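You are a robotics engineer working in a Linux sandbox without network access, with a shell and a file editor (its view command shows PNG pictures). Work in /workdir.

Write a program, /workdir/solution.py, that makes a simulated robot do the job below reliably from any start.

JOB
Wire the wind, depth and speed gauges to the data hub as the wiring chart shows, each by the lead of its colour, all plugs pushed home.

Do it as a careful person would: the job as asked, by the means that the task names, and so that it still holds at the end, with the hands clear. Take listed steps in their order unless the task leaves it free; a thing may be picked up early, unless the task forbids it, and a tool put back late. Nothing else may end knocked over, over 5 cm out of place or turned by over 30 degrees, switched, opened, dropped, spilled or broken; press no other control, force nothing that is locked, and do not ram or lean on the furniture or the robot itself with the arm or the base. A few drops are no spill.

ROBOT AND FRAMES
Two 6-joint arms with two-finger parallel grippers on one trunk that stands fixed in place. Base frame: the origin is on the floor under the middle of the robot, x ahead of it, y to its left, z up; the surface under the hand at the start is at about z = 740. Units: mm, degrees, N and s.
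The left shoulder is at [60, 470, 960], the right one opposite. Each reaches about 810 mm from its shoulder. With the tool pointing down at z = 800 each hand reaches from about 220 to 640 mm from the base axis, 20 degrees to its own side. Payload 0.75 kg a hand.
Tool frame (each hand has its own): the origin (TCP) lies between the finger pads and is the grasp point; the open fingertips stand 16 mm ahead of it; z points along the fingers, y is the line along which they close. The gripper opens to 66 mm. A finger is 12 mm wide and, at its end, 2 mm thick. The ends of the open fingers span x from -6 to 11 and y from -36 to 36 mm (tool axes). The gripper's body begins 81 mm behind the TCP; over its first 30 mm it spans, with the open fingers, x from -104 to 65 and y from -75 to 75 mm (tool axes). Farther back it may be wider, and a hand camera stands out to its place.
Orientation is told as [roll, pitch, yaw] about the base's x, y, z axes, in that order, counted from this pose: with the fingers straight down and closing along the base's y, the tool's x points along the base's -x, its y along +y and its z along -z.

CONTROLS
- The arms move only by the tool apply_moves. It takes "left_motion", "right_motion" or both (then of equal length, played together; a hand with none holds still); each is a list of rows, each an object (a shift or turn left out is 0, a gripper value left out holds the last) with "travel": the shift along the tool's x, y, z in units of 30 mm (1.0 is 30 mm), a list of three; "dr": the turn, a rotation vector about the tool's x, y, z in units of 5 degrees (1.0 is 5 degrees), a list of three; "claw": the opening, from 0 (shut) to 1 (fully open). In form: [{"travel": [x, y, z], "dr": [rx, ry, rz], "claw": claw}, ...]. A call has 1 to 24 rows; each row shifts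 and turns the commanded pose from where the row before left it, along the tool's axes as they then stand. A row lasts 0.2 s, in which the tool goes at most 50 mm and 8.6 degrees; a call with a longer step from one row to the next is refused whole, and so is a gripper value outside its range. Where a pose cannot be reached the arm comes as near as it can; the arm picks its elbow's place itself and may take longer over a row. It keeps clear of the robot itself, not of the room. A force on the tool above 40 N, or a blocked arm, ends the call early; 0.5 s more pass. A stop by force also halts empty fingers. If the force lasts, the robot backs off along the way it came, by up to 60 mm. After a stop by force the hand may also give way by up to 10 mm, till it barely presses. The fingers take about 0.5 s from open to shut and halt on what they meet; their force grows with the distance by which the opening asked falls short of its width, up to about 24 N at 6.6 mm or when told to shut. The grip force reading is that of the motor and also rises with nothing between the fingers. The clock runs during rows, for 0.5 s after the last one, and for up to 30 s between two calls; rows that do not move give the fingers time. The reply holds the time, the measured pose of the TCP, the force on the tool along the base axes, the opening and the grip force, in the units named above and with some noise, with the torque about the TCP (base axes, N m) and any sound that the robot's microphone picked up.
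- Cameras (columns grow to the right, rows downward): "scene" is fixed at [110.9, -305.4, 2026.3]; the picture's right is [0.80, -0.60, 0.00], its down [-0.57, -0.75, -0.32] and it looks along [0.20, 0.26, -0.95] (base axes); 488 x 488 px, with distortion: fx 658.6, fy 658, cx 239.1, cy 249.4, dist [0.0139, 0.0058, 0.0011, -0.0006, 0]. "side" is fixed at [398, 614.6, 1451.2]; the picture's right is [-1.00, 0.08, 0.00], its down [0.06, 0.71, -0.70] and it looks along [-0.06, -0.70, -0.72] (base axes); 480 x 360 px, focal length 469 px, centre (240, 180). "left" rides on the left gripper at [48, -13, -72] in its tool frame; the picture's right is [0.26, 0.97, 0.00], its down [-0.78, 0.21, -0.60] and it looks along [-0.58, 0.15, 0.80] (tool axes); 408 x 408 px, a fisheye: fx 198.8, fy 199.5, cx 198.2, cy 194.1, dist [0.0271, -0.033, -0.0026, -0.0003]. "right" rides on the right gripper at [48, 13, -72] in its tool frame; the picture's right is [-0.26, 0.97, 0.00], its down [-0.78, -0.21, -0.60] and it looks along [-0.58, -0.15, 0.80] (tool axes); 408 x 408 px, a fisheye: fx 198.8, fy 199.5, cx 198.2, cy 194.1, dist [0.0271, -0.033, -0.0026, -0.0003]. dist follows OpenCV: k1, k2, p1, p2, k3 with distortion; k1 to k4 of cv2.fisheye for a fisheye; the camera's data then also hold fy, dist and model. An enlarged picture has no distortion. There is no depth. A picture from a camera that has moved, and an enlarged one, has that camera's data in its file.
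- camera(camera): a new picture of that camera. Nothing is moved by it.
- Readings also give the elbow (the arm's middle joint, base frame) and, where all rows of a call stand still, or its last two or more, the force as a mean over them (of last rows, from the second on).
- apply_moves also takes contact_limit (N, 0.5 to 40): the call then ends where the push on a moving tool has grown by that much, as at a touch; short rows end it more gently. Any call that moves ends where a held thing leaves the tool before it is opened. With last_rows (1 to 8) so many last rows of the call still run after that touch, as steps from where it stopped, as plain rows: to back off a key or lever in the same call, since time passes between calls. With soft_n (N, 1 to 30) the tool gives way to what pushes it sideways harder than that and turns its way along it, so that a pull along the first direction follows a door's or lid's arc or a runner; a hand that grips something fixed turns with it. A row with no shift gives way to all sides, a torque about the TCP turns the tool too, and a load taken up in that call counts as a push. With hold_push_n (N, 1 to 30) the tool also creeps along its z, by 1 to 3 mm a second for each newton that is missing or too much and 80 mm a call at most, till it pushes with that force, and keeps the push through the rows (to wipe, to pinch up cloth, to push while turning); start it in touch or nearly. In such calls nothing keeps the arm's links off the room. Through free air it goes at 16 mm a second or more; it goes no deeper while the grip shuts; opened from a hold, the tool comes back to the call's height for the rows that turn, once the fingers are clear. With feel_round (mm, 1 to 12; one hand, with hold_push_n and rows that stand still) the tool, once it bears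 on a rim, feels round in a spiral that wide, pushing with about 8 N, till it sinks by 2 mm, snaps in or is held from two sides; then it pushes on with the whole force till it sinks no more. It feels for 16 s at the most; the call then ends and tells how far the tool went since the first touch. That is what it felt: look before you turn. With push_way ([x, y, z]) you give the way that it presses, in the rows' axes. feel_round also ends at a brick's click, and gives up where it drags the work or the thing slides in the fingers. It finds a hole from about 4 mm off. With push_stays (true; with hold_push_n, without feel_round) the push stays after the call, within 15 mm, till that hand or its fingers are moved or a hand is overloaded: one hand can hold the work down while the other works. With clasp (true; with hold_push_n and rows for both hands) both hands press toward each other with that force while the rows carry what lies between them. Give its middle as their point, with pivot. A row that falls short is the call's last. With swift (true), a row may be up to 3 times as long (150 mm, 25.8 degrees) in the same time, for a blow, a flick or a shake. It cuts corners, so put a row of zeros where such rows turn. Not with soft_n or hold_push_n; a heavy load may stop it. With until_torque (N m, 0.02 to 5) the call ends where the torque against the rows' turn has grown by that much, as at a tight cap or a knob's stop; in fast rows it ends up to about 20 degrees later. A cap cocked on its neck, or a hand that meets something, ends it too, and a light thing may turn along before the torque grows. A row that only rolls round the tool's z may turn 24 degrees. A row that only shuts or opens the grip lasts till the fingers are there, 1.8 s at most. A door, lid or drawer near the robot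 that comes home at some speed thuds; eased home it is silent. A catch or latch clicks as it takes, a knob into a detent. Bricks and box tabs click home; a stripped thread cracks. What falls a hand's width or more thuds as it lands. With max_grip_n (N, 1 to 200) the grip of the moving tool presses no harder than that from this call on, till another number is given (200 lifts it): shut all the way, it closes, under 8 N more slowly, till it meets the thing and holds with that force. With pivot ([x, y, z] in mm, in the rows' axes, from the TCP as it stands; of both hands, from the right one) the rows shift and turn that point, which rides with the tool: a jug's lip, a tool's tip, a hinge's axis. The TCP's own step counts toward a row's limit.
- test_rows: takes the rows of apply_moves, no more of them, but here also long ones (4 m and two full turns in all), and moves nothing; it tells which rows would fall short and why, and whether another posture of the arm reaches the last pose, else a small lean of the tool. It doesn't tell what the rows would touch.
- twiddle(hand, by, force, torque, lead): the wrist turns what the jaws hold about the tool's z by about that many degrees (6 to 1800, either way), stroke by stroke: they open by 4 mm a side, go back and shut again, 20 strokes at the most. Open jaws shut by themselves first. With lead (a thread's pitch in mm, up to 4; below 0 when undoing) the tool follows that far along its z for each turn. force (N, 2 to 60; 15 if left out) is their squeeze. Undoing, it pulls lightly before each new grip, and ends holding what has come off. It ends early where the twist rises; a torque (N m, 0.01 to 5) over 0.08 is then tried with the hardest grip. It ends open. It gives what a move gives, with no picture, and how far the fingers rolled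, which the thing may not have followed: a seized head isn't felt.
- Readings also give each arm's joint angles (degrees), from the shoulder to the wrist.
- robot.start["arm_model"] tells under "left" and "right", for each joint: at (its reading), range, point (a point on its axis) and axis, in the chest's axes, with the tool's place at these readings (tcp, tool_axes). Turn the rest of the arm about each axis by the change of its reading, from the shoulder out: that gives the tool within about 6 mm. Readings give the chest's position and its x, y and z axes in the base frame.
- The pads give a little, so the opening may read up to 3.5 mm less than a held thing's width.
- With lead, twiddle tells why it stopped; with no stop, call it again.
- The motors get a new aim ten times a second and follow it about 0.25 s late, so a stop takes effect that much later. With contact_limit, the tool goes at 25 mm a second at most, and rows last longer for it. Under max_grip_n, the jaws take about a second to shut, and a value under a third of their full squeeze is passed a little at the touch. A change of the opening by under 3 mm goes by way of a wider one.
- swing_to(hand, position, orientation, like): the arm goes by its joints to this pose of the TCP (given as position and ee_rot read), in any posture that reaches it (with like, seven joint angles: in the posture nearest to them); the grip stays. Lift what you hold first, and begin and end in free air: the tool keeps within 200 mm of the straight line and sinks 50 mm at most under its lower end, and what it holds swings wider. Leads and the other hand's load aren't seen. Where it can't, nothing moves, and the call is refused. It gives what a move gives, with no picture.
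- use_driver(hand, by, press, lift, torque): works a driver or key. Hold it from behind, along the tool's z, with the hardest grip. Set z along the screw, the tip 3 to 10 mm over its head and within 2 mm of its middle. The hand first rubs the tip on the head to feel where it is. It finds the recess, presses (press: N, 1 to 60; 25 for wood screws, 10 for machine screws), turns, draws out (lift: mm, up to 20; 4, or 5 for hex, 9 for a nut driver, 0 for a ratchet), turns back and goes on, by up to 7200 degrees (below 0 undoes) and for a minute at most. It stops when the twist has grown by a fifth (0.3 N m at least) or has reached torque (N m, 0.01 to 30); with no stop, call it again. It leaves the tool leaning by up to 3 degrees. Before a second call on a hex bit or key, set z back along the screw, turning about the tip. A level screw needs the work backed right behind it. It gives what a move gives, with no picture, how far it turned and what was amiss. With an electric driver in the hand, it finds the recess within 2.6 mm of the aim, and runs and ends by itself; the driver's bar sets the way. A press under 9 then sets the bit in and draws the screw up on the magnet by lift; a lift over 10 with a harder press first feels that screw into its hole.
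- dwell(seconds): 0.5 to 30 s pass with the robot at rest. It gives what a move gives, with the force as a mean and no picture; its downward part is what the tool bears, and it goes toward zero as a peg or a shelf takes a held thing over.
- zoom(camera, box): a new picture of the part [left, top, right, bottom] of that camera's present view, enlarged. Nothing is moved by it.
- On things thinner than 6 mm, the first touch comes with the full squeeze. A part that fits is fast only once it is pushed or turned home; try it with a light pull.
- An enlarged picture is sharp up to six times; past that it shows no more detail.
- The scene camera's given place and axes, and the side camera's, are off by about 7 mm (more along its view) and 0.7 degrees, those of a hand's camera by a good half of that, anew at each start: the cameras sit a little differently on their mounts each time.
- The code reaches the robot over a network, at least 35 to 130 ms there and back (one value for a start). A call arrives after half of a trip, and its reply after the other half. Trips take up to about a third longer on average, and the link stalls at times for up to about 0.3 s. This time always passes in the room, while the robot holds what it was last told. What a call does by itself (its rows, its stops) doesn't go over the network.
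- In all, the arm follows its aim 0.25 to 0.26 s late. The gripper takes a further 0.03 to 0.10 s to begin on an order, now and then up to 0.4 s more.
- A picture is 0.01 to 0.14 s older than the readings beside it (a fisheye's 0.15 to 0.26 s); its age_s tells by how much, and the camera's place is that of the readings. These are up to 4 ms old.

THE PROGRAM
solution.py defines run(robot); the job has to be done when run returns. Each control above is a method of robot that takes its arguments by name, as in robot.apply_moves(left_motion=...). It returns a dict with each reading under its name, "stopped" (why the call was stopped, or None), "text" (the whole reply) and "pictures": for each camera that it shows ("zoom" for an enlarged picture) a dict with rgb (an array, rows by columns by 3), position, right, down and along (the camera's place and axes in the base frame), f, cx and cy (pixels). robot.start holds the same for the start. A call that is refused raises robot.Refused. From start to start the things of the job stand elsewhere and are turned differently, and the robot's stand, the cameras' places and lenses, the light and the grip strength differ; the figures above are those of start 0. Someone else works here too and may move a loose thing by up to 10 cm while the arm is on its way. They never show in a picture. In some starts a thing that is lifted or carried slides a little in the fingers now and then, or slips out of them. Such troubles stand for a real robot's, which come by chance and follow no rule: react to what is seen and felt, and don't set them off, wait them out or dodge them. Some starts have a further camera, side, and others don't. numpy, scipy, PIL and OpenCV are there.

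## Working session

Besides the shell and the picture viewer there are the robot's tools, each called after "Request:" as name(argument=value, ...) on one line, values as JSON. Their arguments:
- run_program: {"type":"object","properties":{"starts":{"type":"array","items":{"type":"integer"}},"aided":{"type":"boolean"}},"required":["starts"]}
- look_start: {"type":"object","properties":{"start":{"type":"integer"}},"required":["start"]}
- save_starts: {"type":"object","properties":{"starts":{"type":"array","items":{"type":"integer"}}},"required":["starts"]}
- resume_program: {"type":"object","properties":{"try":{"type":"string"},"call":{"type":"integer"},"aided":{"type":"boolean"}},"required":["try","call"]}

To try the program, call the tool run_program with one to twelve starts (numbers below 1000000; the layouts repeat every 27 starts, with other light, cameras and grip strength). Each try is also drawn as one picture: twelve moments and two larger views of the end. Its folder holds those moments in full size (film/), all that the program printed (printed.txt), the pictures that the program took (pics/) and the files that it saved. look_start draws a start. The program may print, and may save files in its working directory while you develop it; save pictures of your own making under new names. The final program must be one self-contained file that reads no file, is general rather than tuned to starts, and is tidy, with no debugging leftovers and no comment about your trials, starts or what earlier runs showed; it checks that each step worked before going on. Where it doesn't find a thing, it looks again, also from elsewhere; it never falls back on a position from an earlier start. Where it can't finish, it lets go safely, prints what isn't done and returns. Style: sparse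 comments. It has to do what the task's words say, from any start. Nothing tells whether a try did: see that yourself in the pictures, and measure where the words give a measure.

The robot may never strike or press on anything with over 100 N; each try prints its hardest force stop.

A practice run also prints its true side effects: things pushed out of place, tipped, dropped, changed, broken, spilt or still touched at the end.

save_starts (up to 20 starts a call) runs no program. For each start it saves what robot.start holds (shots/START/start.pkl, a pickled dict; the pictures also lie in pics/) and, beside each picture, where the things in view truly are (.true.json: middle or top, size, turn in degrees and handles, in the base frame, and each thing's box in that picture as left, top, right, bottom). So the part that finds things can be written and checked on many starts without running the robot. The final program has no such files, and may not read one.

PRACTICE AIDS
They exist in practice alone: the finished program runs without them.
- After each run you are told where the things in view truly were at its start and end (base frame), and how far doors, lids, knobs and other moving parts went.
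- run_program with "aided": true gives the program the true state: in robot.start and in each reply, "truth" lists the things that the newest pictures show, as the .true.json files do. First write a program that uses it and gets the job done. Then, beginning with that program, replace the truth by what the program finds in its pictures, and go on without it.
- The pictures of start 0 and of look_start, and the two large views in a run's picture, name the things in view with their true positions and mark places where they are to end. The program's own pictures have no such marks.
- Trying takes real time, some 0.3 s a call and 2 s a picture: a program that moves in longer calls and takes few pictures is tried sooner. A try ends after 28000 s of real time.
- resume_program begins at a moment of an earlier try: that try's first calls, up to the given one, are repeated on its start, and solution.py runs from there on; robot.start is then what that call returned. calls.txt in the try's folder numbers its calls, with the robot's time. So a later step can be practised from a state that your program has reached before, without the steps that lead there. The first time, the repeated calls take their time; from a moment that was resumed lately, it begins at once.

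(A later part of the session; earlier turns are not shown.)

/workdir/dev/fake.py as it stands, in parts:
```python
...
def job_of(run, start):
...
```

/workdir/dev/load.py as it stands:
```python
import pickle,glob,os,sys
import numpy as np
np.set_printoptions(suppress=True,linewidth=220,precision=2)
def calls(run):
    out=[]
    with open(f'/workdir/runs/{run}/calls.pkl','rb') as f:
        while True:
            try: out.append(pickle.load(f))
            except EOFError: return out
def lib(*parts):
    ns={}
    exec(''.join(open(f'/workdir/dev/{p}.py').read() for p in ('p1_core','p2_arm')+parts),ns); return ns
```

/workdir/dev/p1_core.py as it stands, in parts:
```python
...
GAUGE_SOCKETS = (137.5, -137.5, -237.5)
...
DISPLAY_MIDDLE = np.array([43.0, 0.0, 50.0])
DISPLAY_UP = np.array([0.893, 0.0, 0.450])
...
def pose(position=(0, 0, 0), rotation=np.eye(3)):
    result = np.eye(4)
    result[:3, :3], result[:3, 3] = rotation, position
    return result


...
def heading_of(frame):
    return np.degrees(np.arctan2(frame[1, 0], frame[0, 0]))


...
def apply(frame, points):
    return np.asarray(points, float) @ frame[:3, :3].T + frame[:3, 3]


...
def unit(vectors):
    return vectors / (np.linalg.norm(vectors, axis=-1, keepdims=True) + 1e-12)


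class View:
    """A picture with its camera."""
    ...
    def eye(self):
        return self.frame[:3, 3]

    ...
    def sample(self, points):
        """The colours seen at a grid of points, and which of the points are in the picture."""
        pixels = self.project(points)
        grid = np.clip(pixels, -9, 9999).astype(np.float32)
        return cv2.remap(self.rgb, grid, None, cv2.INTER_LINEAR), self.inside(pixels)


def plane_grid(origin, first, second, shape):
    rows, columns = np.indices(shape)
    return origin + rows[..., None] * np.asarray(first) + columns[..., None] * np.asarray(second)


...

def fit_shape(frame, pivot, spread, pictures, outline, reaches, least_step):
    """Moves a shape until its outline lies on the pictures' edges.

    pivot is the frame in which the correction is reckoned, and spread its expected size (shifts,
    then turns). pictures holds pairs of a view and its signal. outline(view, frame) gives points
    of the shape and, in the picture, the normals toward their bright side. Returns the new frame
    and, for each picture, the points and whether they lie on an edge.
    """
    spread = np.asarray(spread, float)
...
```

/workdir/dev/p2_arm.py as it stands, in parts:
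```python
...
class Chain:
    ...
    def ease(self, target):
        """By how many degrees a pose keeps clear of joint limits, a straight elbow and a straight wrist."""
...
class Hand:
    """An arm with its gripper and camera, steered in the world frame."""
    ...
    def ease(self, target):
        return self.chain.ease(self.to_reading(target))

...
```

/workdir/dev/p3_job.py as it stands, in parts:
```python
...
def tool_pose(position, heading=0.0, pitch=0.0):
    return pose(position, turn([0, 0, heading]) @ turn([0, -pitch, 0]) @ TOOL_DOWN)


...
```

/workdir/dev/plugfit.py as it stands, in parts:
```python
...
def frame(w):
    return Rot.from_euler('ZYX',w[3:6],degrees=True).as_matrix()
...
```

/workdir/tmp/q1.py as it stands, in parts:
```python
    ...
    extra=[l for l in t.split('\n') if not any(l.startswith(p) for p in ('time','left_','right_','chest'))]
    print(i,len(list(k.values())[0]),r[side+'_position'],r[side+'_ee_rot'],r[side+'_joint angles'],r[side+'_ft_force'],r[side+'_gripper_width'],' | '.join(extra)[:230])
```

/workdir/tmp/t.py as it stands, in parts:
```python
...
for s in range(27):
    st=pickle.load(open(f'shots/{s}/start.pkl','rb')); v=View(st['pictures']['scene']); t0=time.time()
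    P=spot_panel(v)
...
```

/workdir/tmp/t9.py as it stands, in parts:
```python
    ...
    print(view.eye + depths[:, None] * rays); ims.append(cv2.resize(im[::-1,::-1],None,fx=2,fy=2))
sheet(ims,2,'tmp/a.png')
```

Request:
save_starts(starts=[180,181,182,183,184,185,186,187,188,189,190,191,192,193,194,195,196,197,198,199])

```text
shots/180: start.pkl, pics/000_scene.true.json, pics/000_right.true.json, pics/000_left.true.json, pics/000_side.true.json
shots/181: start.pkl, pics/000_scene.true.json, pics/000_right.true.json, pics/000_left.true.json, pics/000_side.true.json
shots/182: start.pkl, pics/000_scene.true.json, pics/000_right.true.json, pics/000_left.true.json, pics/000_side.true.json
shots/183: start.pkl, pics/000_scene.true.json, pics/000_right.true.json, pics/000_left.true.json, pics/000_side.true.json
shots/184: start.pkl, pics/000_scene.true.json, pics/000_right.true.json, pics/000_left.true.json, pics/000_side.true.json
shots/185: start.pkl, pics/000_scene.true.json, pics/000_right.true.json, pics/000_left.true.json, pics/000_side.true.json
shots/186: start.pkl, pics/000_scene.true.json, pics/000_right.true.json, pics/000_left.true.json, pics/000_side.true.json
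shots/187: start.pkl, pics/000_scene.true.json, pics/000_right.true.json, pics/000_left.true.json, pics/000_side.true.json
shots/188: start.pkl, pics/000_scene.true.json, pics/000_right.true.json, pics/000_left.true.json, pics/000_side.true.json
shots/189: start.pkl, pics/000_scene.true.json, pics/000_right.true.json, pics/000_left.true.json, pics/000_side.true.json
shots/190: start.pkl, pics/000_scene.true.json, pics/000_right.true.json, pics/000_left.true.json, pics/000_side.true.json
shots/191: start.pkl, pics/000_scene.true.json, pics/000_right.true.json, pics/000_left.true.json, pics/000_side.true.json
shots/192: start.pkl, pics/000_scene.true.json, pics/000_right.true.json, pics/000_left.true.json, pics/000_side.true.json
shots/193: start.pkl, pics/000_scene.true.json, pics/000_right.true.json, pics/000_left.true.json, pics/000_side.true.json
shots/194: start.pkl, pics/000_scene.true.json, pics/000_right.true.json, pics/000_left.true.json, pics/000_side.true.json
shots/195: start.pkl, pics/000_scene.true.json, pics/000_right.true.json, pics/000_left.true.json, pics/000_side.true.json
shots/196: start.pkl, pics/000_scene.true.json, pics/000_right.true.json, pics/000_left.true.json, pics/000_side.true.json
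shots/197: start.pkl, pics/000_scene.true.json, pics/000_right.true.json, pics/000_left.true.json, pics/000_side.true.json
shots/198: start.pkl, pics/000_scene.true.json, pics/000_right.true.json, pics/000_left.true.json, pics/000_side.true.json
shots/199: start.pkl, pics/000_scene.true.json, pics/000_right.true.json, pics/000_left.true.json, pics/000_side.true.json
```

Request:
save_starts(starts=[200,201,202,203,204,205,206,207,208,209,210,211,212,213,214,215,216,217,218,219])

```text
shots/200: start.pkl, pics/000_scene.true.json, pics/000_right.true.json, pics/000_left.true.json, pics/000_side.true.json
shots/201: start.pkl, pics/000_scene.true.json, pics/000_right.true.json, pics/000_left.true.json, pics/000_side.true.json
shots/202: start.pkl, pics/000_scene.true.json, pics/000_right.true.json, pics/000_left.true.json, pics/000_side.true.json
shots/203: start.pkl, pics/000_scene.true.json, pics/000_right.true.json, pics/000_left.true.json, pics/000_side.true.json
shots/204: start.pkl, pics/000_scene.true.json, pics/000_right.true.json, pics/000_left.true.json, pics/000_side.true.json
shots/205: start.pkl, pics/000_scene.true.json, pics/000_right.true.json, pics/000_left.true.json, pics/000_side.true.json
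shots/206: start.pkl, pics/000_scene.true.json, pics/000_right.true.json, pics/000_left.true.json, pics/000_side.true.json
shots/207: start.pkl, pics/000_scene.true.json, pics/000_right.true.json, pics/000_left.true.json, pics/000_side.true.json
shots/208: start.pkl, pics/000_scene.true.json, pics/000_right.true.json, pics/000_left.true.json, pics/000_side.true.json
shots/209: start.pkl, pics/000_scene.true.json, pics/000_right.true.json, pics/000_left.true.json, pics/000_side.true.json
shots/210: start.pkl, pics/000_scene.true.json, pics/000_right.true.json, pics/000_left.true.json, pics/000_side.true.json
shots/211: start.pkl, pics/000_scene.true.json, pics/000_right.true.json, pics/000_left.true.json, pics/000_side.true.json
shots/212: start.pkl, pics/000_scene.true.json, pics/000_right.true.json, pics/000_left.true.json, pics/000_side.true.json
shots/213: start.pkl, pics/000_scene.true.json, pics/000_right.true.json, pics/000_left.true.json, pics/000_side.true.json
shots/214: start.pkl, pics/000_scene.true.json, pics/000_right.true.json, pics/000_left.true.json, pics/000_side.true.json
shots/215: start.pkl, pics/000_scene.true.json, pics/000_right.true.json, pics/000_left.true.json, pics/000_side.true.json
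shots/216: start.pkl, pics/000_scene.true.json, pics/000_right.true.json, pics/000_left.true.json, pics/000_side.true.json
shots/217: start.pkl, pics/000_scene.true.json, pics/000_right.true.json, pics/000_left.true.json, pics/000_side.true.json
shots/218: start.pkl, pics/000_scene.true.json, pics/000_right.true.json, pics/000_left.true.json, pics/000_side.true.json
shots/219: start.pkl, pics/000_scene.true.json, pics/000_right.true.json, pics/000_left.true.json, pics/000_side.true.json
```

Request:
save_starts(starts=[220,221,222,223,224,225,226,227,228,229,230,231,232,233,234,235,236,237,238,239])

```text
shots/220: start.pkl, pics/000_scene.true.json, pics/000_right.true.json, pics/000_left.true.json, pics/000_side.true.json
shots/221: start.pkl, pics/000_scene.true.json, pics/000_right.true.json, pics/000_left.true.json, pics/000_side.true.json
shots/222: start.pkl, pics/000_scene.true.json, pics/000_right.true.json, pics/000_left.true.json, pics/000_side.true.json
shots/223: start.pkl, pics/000_scene.true.json, pics/000_right.true.json, pics/000_left.true.json, pics/000_side.true.json
shots/224: start.pkl, pics/000_scene.true.json, pics/000_right.true.json, pics/000_left.true.json, pics/000_side.true.json
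shots/225: start.pkl, pics/000_scene.true.json, pics/000_right.true.json, pics/000_left.true.json, pics/000_side.true.json
shots/226: start.pkl, pics/000_scene.true.json, pics/000_right.true.json, pics/000_left.true.json, pics/000_side.true.json
shots/227: start.pkl, pics/000_scene.true.json, pics/000_right.true.json, pics/000_left.true.json, pics/000_side.true.json
shots/228: start.pkl, pics/000_scene.true.json, pics/000_right.true.json, pics/000_left.true.json, pics/000_side.true.json
shots/229: start.pkl, pics/000_scene.true.json, pics/000_right.true.json, pics/000_left.true.json, pics/000_side.true.json
shots/230: start.pkl, pics/000_scene.true.json, pics/000_right.true.json, pics/000_left.true.json, pics/000_side.true.json
shots/231: start.pkl, pics/000_scene.true.json, pics/000_right.true.json, pics/000_left.true.json, pics/000_side.true.json
shots/232: start.pkl, pics/000_scene.true.json, pics/000_right.true.json, pics/000_left.true.json, pics/000_side.true.json
shots/233: start.pkl, pics/000_scene.true.json, pics/000_right.true.json, pics/000_left.true.json, pics/000_side.true.json
shots/234: start.pkl, pics/000_scene.true.json, pics/000_right.true.json, pics/000_left.true.json, pics/000_side.true.json
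shots/235: start.pkl, pics/000_scene.true.json, pics/000_right.true.json, pics/000_left.true.json, pics/000_side.true.json
shots/236: start.pkl, pics/000_scene.true.json, pics/000_right.true.json, pics/000_left.true.json, pics/000_side.true.json
shots/237: start.pkl, pics/000_scene.true.json, pics/000_right.true.json, pics/000_left.true.json, pics/000_side.true.json
shots/238: start.pkl, pics/000_scene.true.json, pics/000_right.true.json, pics/000_left.true.json, pics/000_side.true.json
shots/239: start.pkl, pics/000_scene.true.json, pics/000_right.true.json, pics/000_left.true.json, pics/000_side.true.json
```

Request:
save_starts(starts=[240,241,242,243,244,245,246,247,248,249,250,251,252,253,254,255,256,257,258,259])

```text
shots/240: start.pkl, pics/000_scene.true.json, pics/000_right.true.json, pics/000_left.true.json, pics/000_side.true.json
shots/241: start.pkl, pics/000_scene.true.json, pics/000_right.true.json, pics/000_left.true.json, pics/000_side.true.json
shots/242: start.pkl, pics/000_scene.true.json, pics/000_right.true.json, pics/000_left.true.json, pics/000_side.true.json
shots/243: start.pkl, pics/000_scene.true.json, pics/000_right.true.json, pics/000_left.true.json, pics/000_side.true.json
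shots/244: start.pkl, pics/000_scene.true.json, pics/000_right.true.json, pics/000_left.true.json, pics/000_side.true.json
shots/245: start.pkl, pics/000_scene.true.json, pics/000_right.true.json, pics/000_left.true.json, pics/000_side.true.json
shots/246: start.pkl, pics/000_scene.true.json, pics/000_right.true.json, pics/000_left.true.json, pics/000_side.true.json
shots/247: start.pkl, pics/000_scene.true.json, pics/000_right.true.json, pics/000_left.true.json, pics/000_side.true.json
shots/248: start.pkl, pics/000_scene.true.json, pics/000_right.true.json, pics/000_left.true.json, pics/000_side.true.json
shots/249: start.pkl, pics/000_scene.true.json, pics/000_right.true.json, pics/000_left.true.json, pics/000_side.true.json
shots/250: start.pkl, pics/000_scene.true.json, pics/000_right.true.json, pics/000_left.true.json, pics/000_side.true.json
shots/251: start.pkl, pics/000_scene.true.json, pics/000_right.true.json, pics/000_left.true.json, pics/000_side.true.json
shots/252: start.pkl, pics/000_scene.true.json, pics/000_right.true.json, pics/000_left.true.json, pics/000_side.true.json
shots/253: start.pkl, pics/000_scene.true.json, pics/000_right.true.json, pics/000_left.true.json, pics/000_side.true.json
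shots/254: start.pkl, pics/000_scene.true.json, pics/000_right.true.json, pics/000_left.true.json, pics/000_side.true.json
shots/255: start.pkl, pics/000_scene.true.json, pics/000_right.true.json, pics/000_left.true.json, pics/000_side.true.json
shots/256: start.pkl, pics/000_scene.true.json, pics/000_right.true.json, pics/000_left.true.json, pics/000_side.true.json
shots/257: start.pkl, pics/000_scene.true.json, pics/000_right.true.json, pics/000_left.true.json, pics/000_side.true.json
shots/258: start.pkl, pics/000_scene.true.json, pics/000_right.true.json, pics/000_left.true.json, pics/000_side.true.json
shots/259: start.pkl, pics/000_scene.true.json, pics/000_right.true.json, pics/000_left.true.json, pics/000_side.true.json
```

```bash
cd /workdir; python3 - <<'E'
import sys; sys.path.insert(0,'dev')
from load import *
import json,cv2
L=lib(); globals().update(L)
ims=[]; side=[]; nos=0; el=[]
for s in list(range(27))+list(range(100,260)):
    st=pickle.load(open(f'shots/{s}/start.pkl','rb')); v=View(st['pictures']['scene'])
    d=v.eye-[400,0,750]; e=np.degrees(np.arctan2(d[2],np.hypot(*d[:2]))); el.append(e)
    if 'side' in st['pictures']: side.append(list(st['pictures']['side']['position'])+[st['pictures']['side']['f']])
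    else: nos+=1
    if e<66 or v.focal[0]<440 or v.fisheye or v.rgb.shape!=(488,488,3):
        print(s,s%27,v.eye.round(),round(v.focal[0]),round(e),v.fisheye,v.rgb.shape,'side' in st['pictures'])
        im=cv2.resize(v.rgb[...,::-1],(320,320),interpolation=cv2.INTER_AREA); cv2.putText(im,str(s),(3,312),0,0.6,(0,255,0),2); ims.append(im)
print(np.sort(el).round()[:40]); side=np.array(side); print(nos,len(side),side.min(0),side.max(0))
while len(ims)%5: ims.append(ims[0]*0)
cv2.imwrite('tmp/a.png',np.vstack([np.hstack(ims[k:k+5]) for k in range(0,len(ims),5)]))
E
```

```text
113 5 [-130.  -12. 1490.] 255 54 False (488, 488, 3) True
117 9 [  67.  776. 1122.] 659 24 False (488, 488, 3) True
126 18 [  83. -684. 1197.] 659 31 False (488, 488, 3) True
161 26 [-126.   -3. 1494.] 227 55 False (488, 488, 3) True
162 0 [ 662.  786. 1725.] 659 50 False (488, 488, 3) True
177 15 [ 610. -469. 1580.] 478 58 False (488, 488, 3) True
182 20 [ 258.  970. 1544.] 659 39 False (488, 488, 3) True
203 14 [ 607. -529. 1489.] 465 52 False (488, 488, 3) True
207 18 [-132.   15. 1489.] 237 54 False (488, 488, 3) True
220 4 [  38.  708. 1330.] 501 36 False (488, 488, 3) True
235 19 [ 453. -582. 1468.] 469 51 False (488, 488, 3) True
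248 5 [-137.    5. 1482.] 192 54 False (488, 488, 3) True
[24. 31. 36. 39. 50. 51. 52. 54. 54. 54. 55. 58. 68. 68. 69. 69. 69. 69. 70. 70. 70. 71. 71. 71. 71. 71. 71. 71. 71. 71. 72. 72. 72. 72. 72. 72. 72. 72. 72. 72.]
0 187 [ -316.  -1068.3  1058.3   356.2] [ 714.7 1871.3 2067.7  494.5]
```

View /workdir/tmp/a.png

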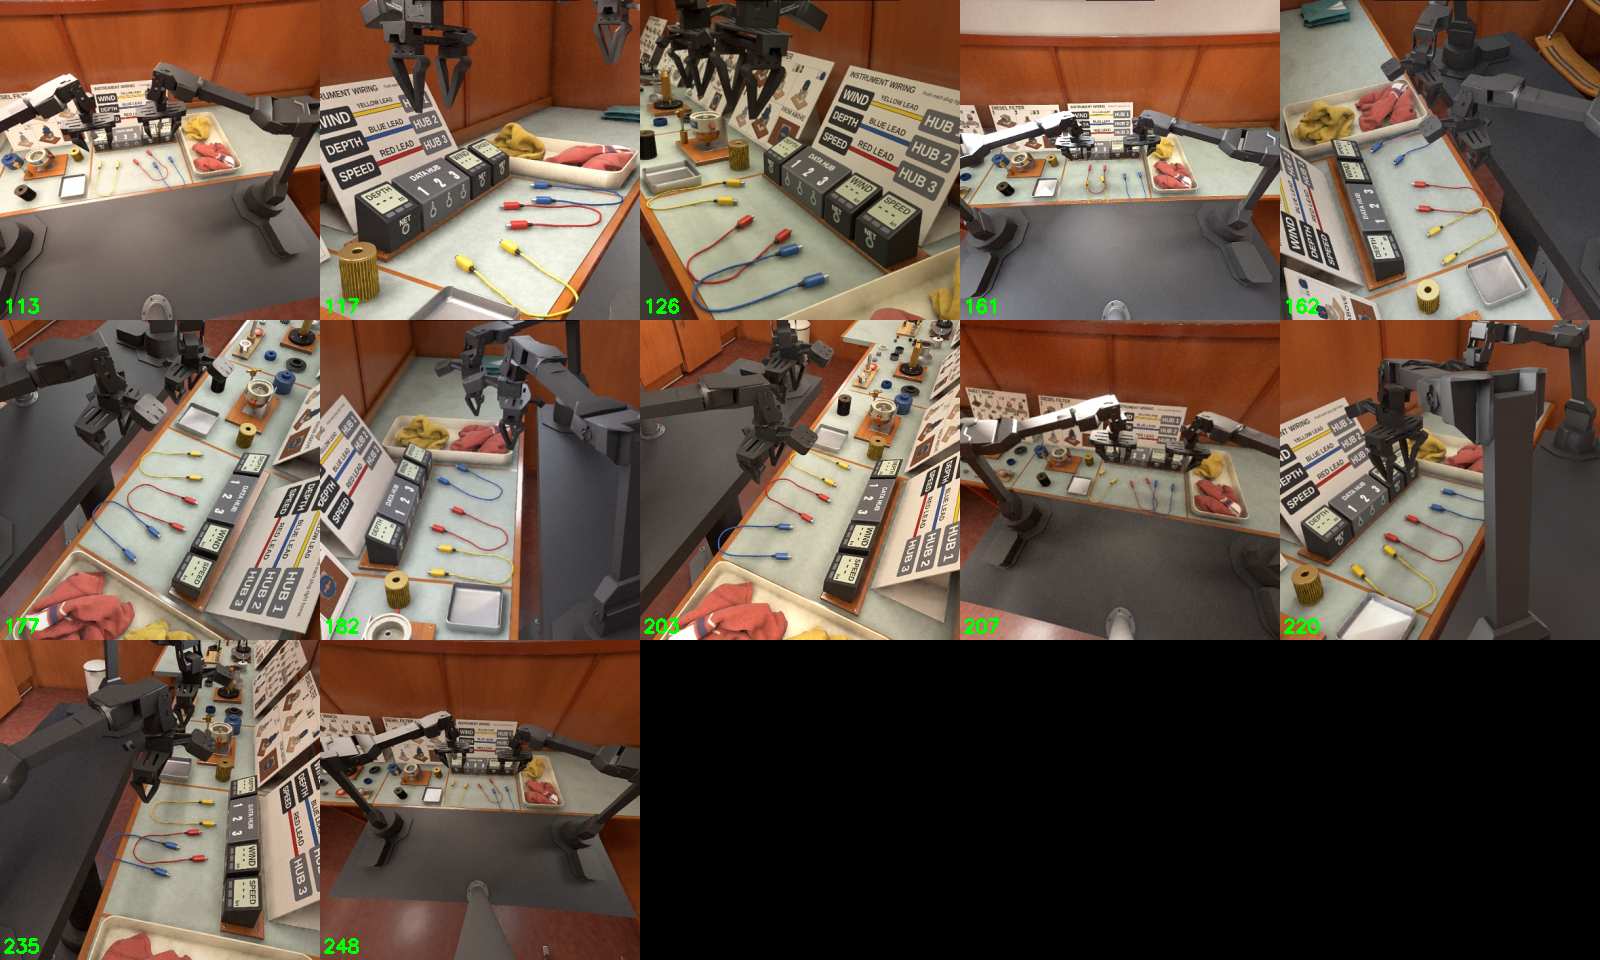

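```bash
cd /workdir; cat > tmp/q4.py <<'E'
import sys; sys.path.insert(0,'dev')
from load import *
import itertools
L=lib('p3_job'); globals().update(L)
st=pickle.load(open('shots/0/start.pkl','rb'))
class R: start=st
H=[Hand(R,s) for s in('left','right')]
print(H[0].chain.limits, H[0].chain.points, st['left_elbow'])
fs=[];rad=[]
for s in list(range(27))+list(range(100,160)):
    p=pickle.load(open(f'shots/{s}/start.pkl','rb'))['pictures']['left']; v=View(p); fs.append((v.focal[0],*v.centre))
    m=v.rgb.max(2)>30; yy,xx=np.nonzero(m); rad.append(np.percentile(np.hypot(xx-v.centre[0],yy-v.centre[1]),99.9))
print(np.min(fs,0),np.max(fs,0),np.min(rad),np.max(rad))
def vis(h,T,pts):
    v=View(h.lens); v.frame=T@h.mount
    d=unit(pts-v.eye); a=np.degrees(np.arccos(d@v.frame[:3,2])); t=d@T[:3,:3]
    return (a<55)&(np.degrees(np.arctan2(-t[:,0],t[:,2]))<24), v.eye
for h,(lo,hi) in zip(H,((-20,230),(-320,-20))):
    res=[]
    for x,y,z,p,hd in itertools.product((-330,-300,-270,-240),(0,40,80),(300,350,400,450),(15,20,25,30),(0,15)):
        sc=[];e=[]
        for y0 in (2,152):
            P=pose([525,y0,782]); T=P@tool_pose([x,(lo+hi)/2+h.sign*(y-40),z],-h.sign*hd,p)
            g=apply(P,np.array([[a,b,-34] for a in np.linspace(-300,0,11) for b in np.linspace(lo,hi,9)]))
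            dsp=apply(P,np.array([[67,b+c,62] for b in GAUGE_SOCKETS for c in(-40,40)]))
            a,eye=vis(h,T,g); b,_=vis(h,T,dsp); sc.append(a.mean()+b.mean()); e.append(h.ease(T))
        if min(e)>0: res.append((round(min(sc),2),x,y,z,p,hd,round(min(e)),eye.round()))
    res.sort(key=lambda r:-r[0]); print(h.side); [print(r) for r in res[:10]]
E
python3 tmp/q4.py
```

```text
[[-175. -104.    2. -175. -105. -175.]
 [ 175.   70.  178.  175.  126.  175.]] [[  60.1  470.   911.8]
 [  60.1  470.   959.9]
 [ 131.3  382.6 1244.2]
 [ 257.5  227.5 1244.9]
 [ 320.7  149.9 1245.3]
 [ 319.6  151.2 1140.6]] [131.0, 383.1, 1244.0]
[198.8 197.7 193.6] [198.8 197.7 193.6] 217.43382901262768 219.16136474644432
left
(np.float64(2.0), -330, 40, 450, 25, 0, 4, array([ 121.,  244., 1276.]))
(np.float64(2.0), -330, 80, 450, 25, 0, 8, array([ 121.,  284., 1276.]))
(np.float64(1.99), -330, 0, 400, 30, 0, 15, array([ 117.,  204., 1219.]))
(np.float64(1.98), -330, 40, 400, 30, 0, 18, array([ 117.,  244., 1219.]))
(np.float64(1.98), -330, 80, 450, 30, 15, 18, array([ 116.,  304., 1269.]))
(np.float64(1.98), -300, 40, 450, 25, 0, 3, array([ 151.,  244., 1276.]))
(np.float64(1.98), -270, 80, 450, 20, 0, 6, array([ 185.,  284., 1282.]))
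(np.float64(1.97), -330, 40, 450, 30, 0, 7, array([ 117.,  244., 1269.]))
(np.float64(1.97), -330, 40, 450, 30, 15, 16, array([ 116.,  264., 1269.]))
(np.float64(1.97), -300, 80, 450, 25, 0, 9, array([ 151.,  284., 1276.]))
right
(np.float64(1.95), -330, 80, 400, 30, 0, 12, array([ 116.,  -46., 1220.]))
(np.float64(1.93), -300, 40, 350, 30, 0, 11, array([ 146.,   -6., 1170.]))
(np.float64(1.9), -300, 80, 350, 30, 0, 25, array([ 146.,  -46., 1170.]))
(np.float64(1.89), -270, 80, 400, 25, 0, 2, array([ 180.,  -46., 1227.]))
(np.float64(1.86), -300, 80, 400, 30, 0, 10, array([ 146.,  -46., 1220.]))
(np.float64(1.84), -270, 40, 350, 30, 0, 9, array([ 176.,   -6., 1170.]))
(np.float64(1.81), -270, 80, 350, 30, 0, 25, array([ 176.,  -46., 1170.]))
(np.float64(1.81), -270, 80, 400, 30, 15, 18, array([ 176.,  -67., 1220.]))
(np.float64(1.81), -240, 80, 350, 25, 0, 18, array([ 210.,  -46., 1177.]))
(np.float64(1.77), -270, 80, 400, 30, 0, 8, array([ 176.,  -46., 1220.]))
```

```bash
cd /workdir; cat > tmp/q5.py <<'E'
import sys; sys.path.insert(0,'dev')
from fake import *
out=[]
for run,s in (('015_start1',1),('015_start9',9),('015_start11',11),('014_start8',8)):
    j,c,z,at=job_of(run,s); print(j.panel[:3,3],heading_of(j.panel))
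    v=View([x for n,k,x in c if n=='camera' and k['camera']=='scene'][0]['pictures']['scene'],j.scene_shift)
    up=np.array([0.319,0,0.948])
    g=plane_grid(np.array([107,270,-42])+290*up,-up,[0,-1,0],(290,620))
    a=v.sample(apply(j.panel,g))[0]
    g=plane_grid(DISPLAY_MIDDLE+[0,200,0]+50*DISPLAY_UP,-0.8*DISPLAY_UP,[0,-0.8,0],(125,620))
    vs=[View(c[k][2]['pictures']['zoom'],j.scene_shift) for k in z[:2]]
    b=np.maximum(*[w.sample(apply(j.panel,g))[0] for w in vs])
    out.append(np.vstack([a,b]))
cv2.imwrite('tmp/a.png',np.vstack([np.hstack(out[:2]),np.hstack(out[2:])])[...,::-1])
E
python3 tmp/q5.py
```

```text
[518.01  40.99 782.  ] 0.21094505399137328
[523.9  110.91 782.  ] -0.06826718508944478
[519.65  46.54 782.  ] -0.3910791557897901
[525.74  19.54 782.  ] -0.3027957832165714
```

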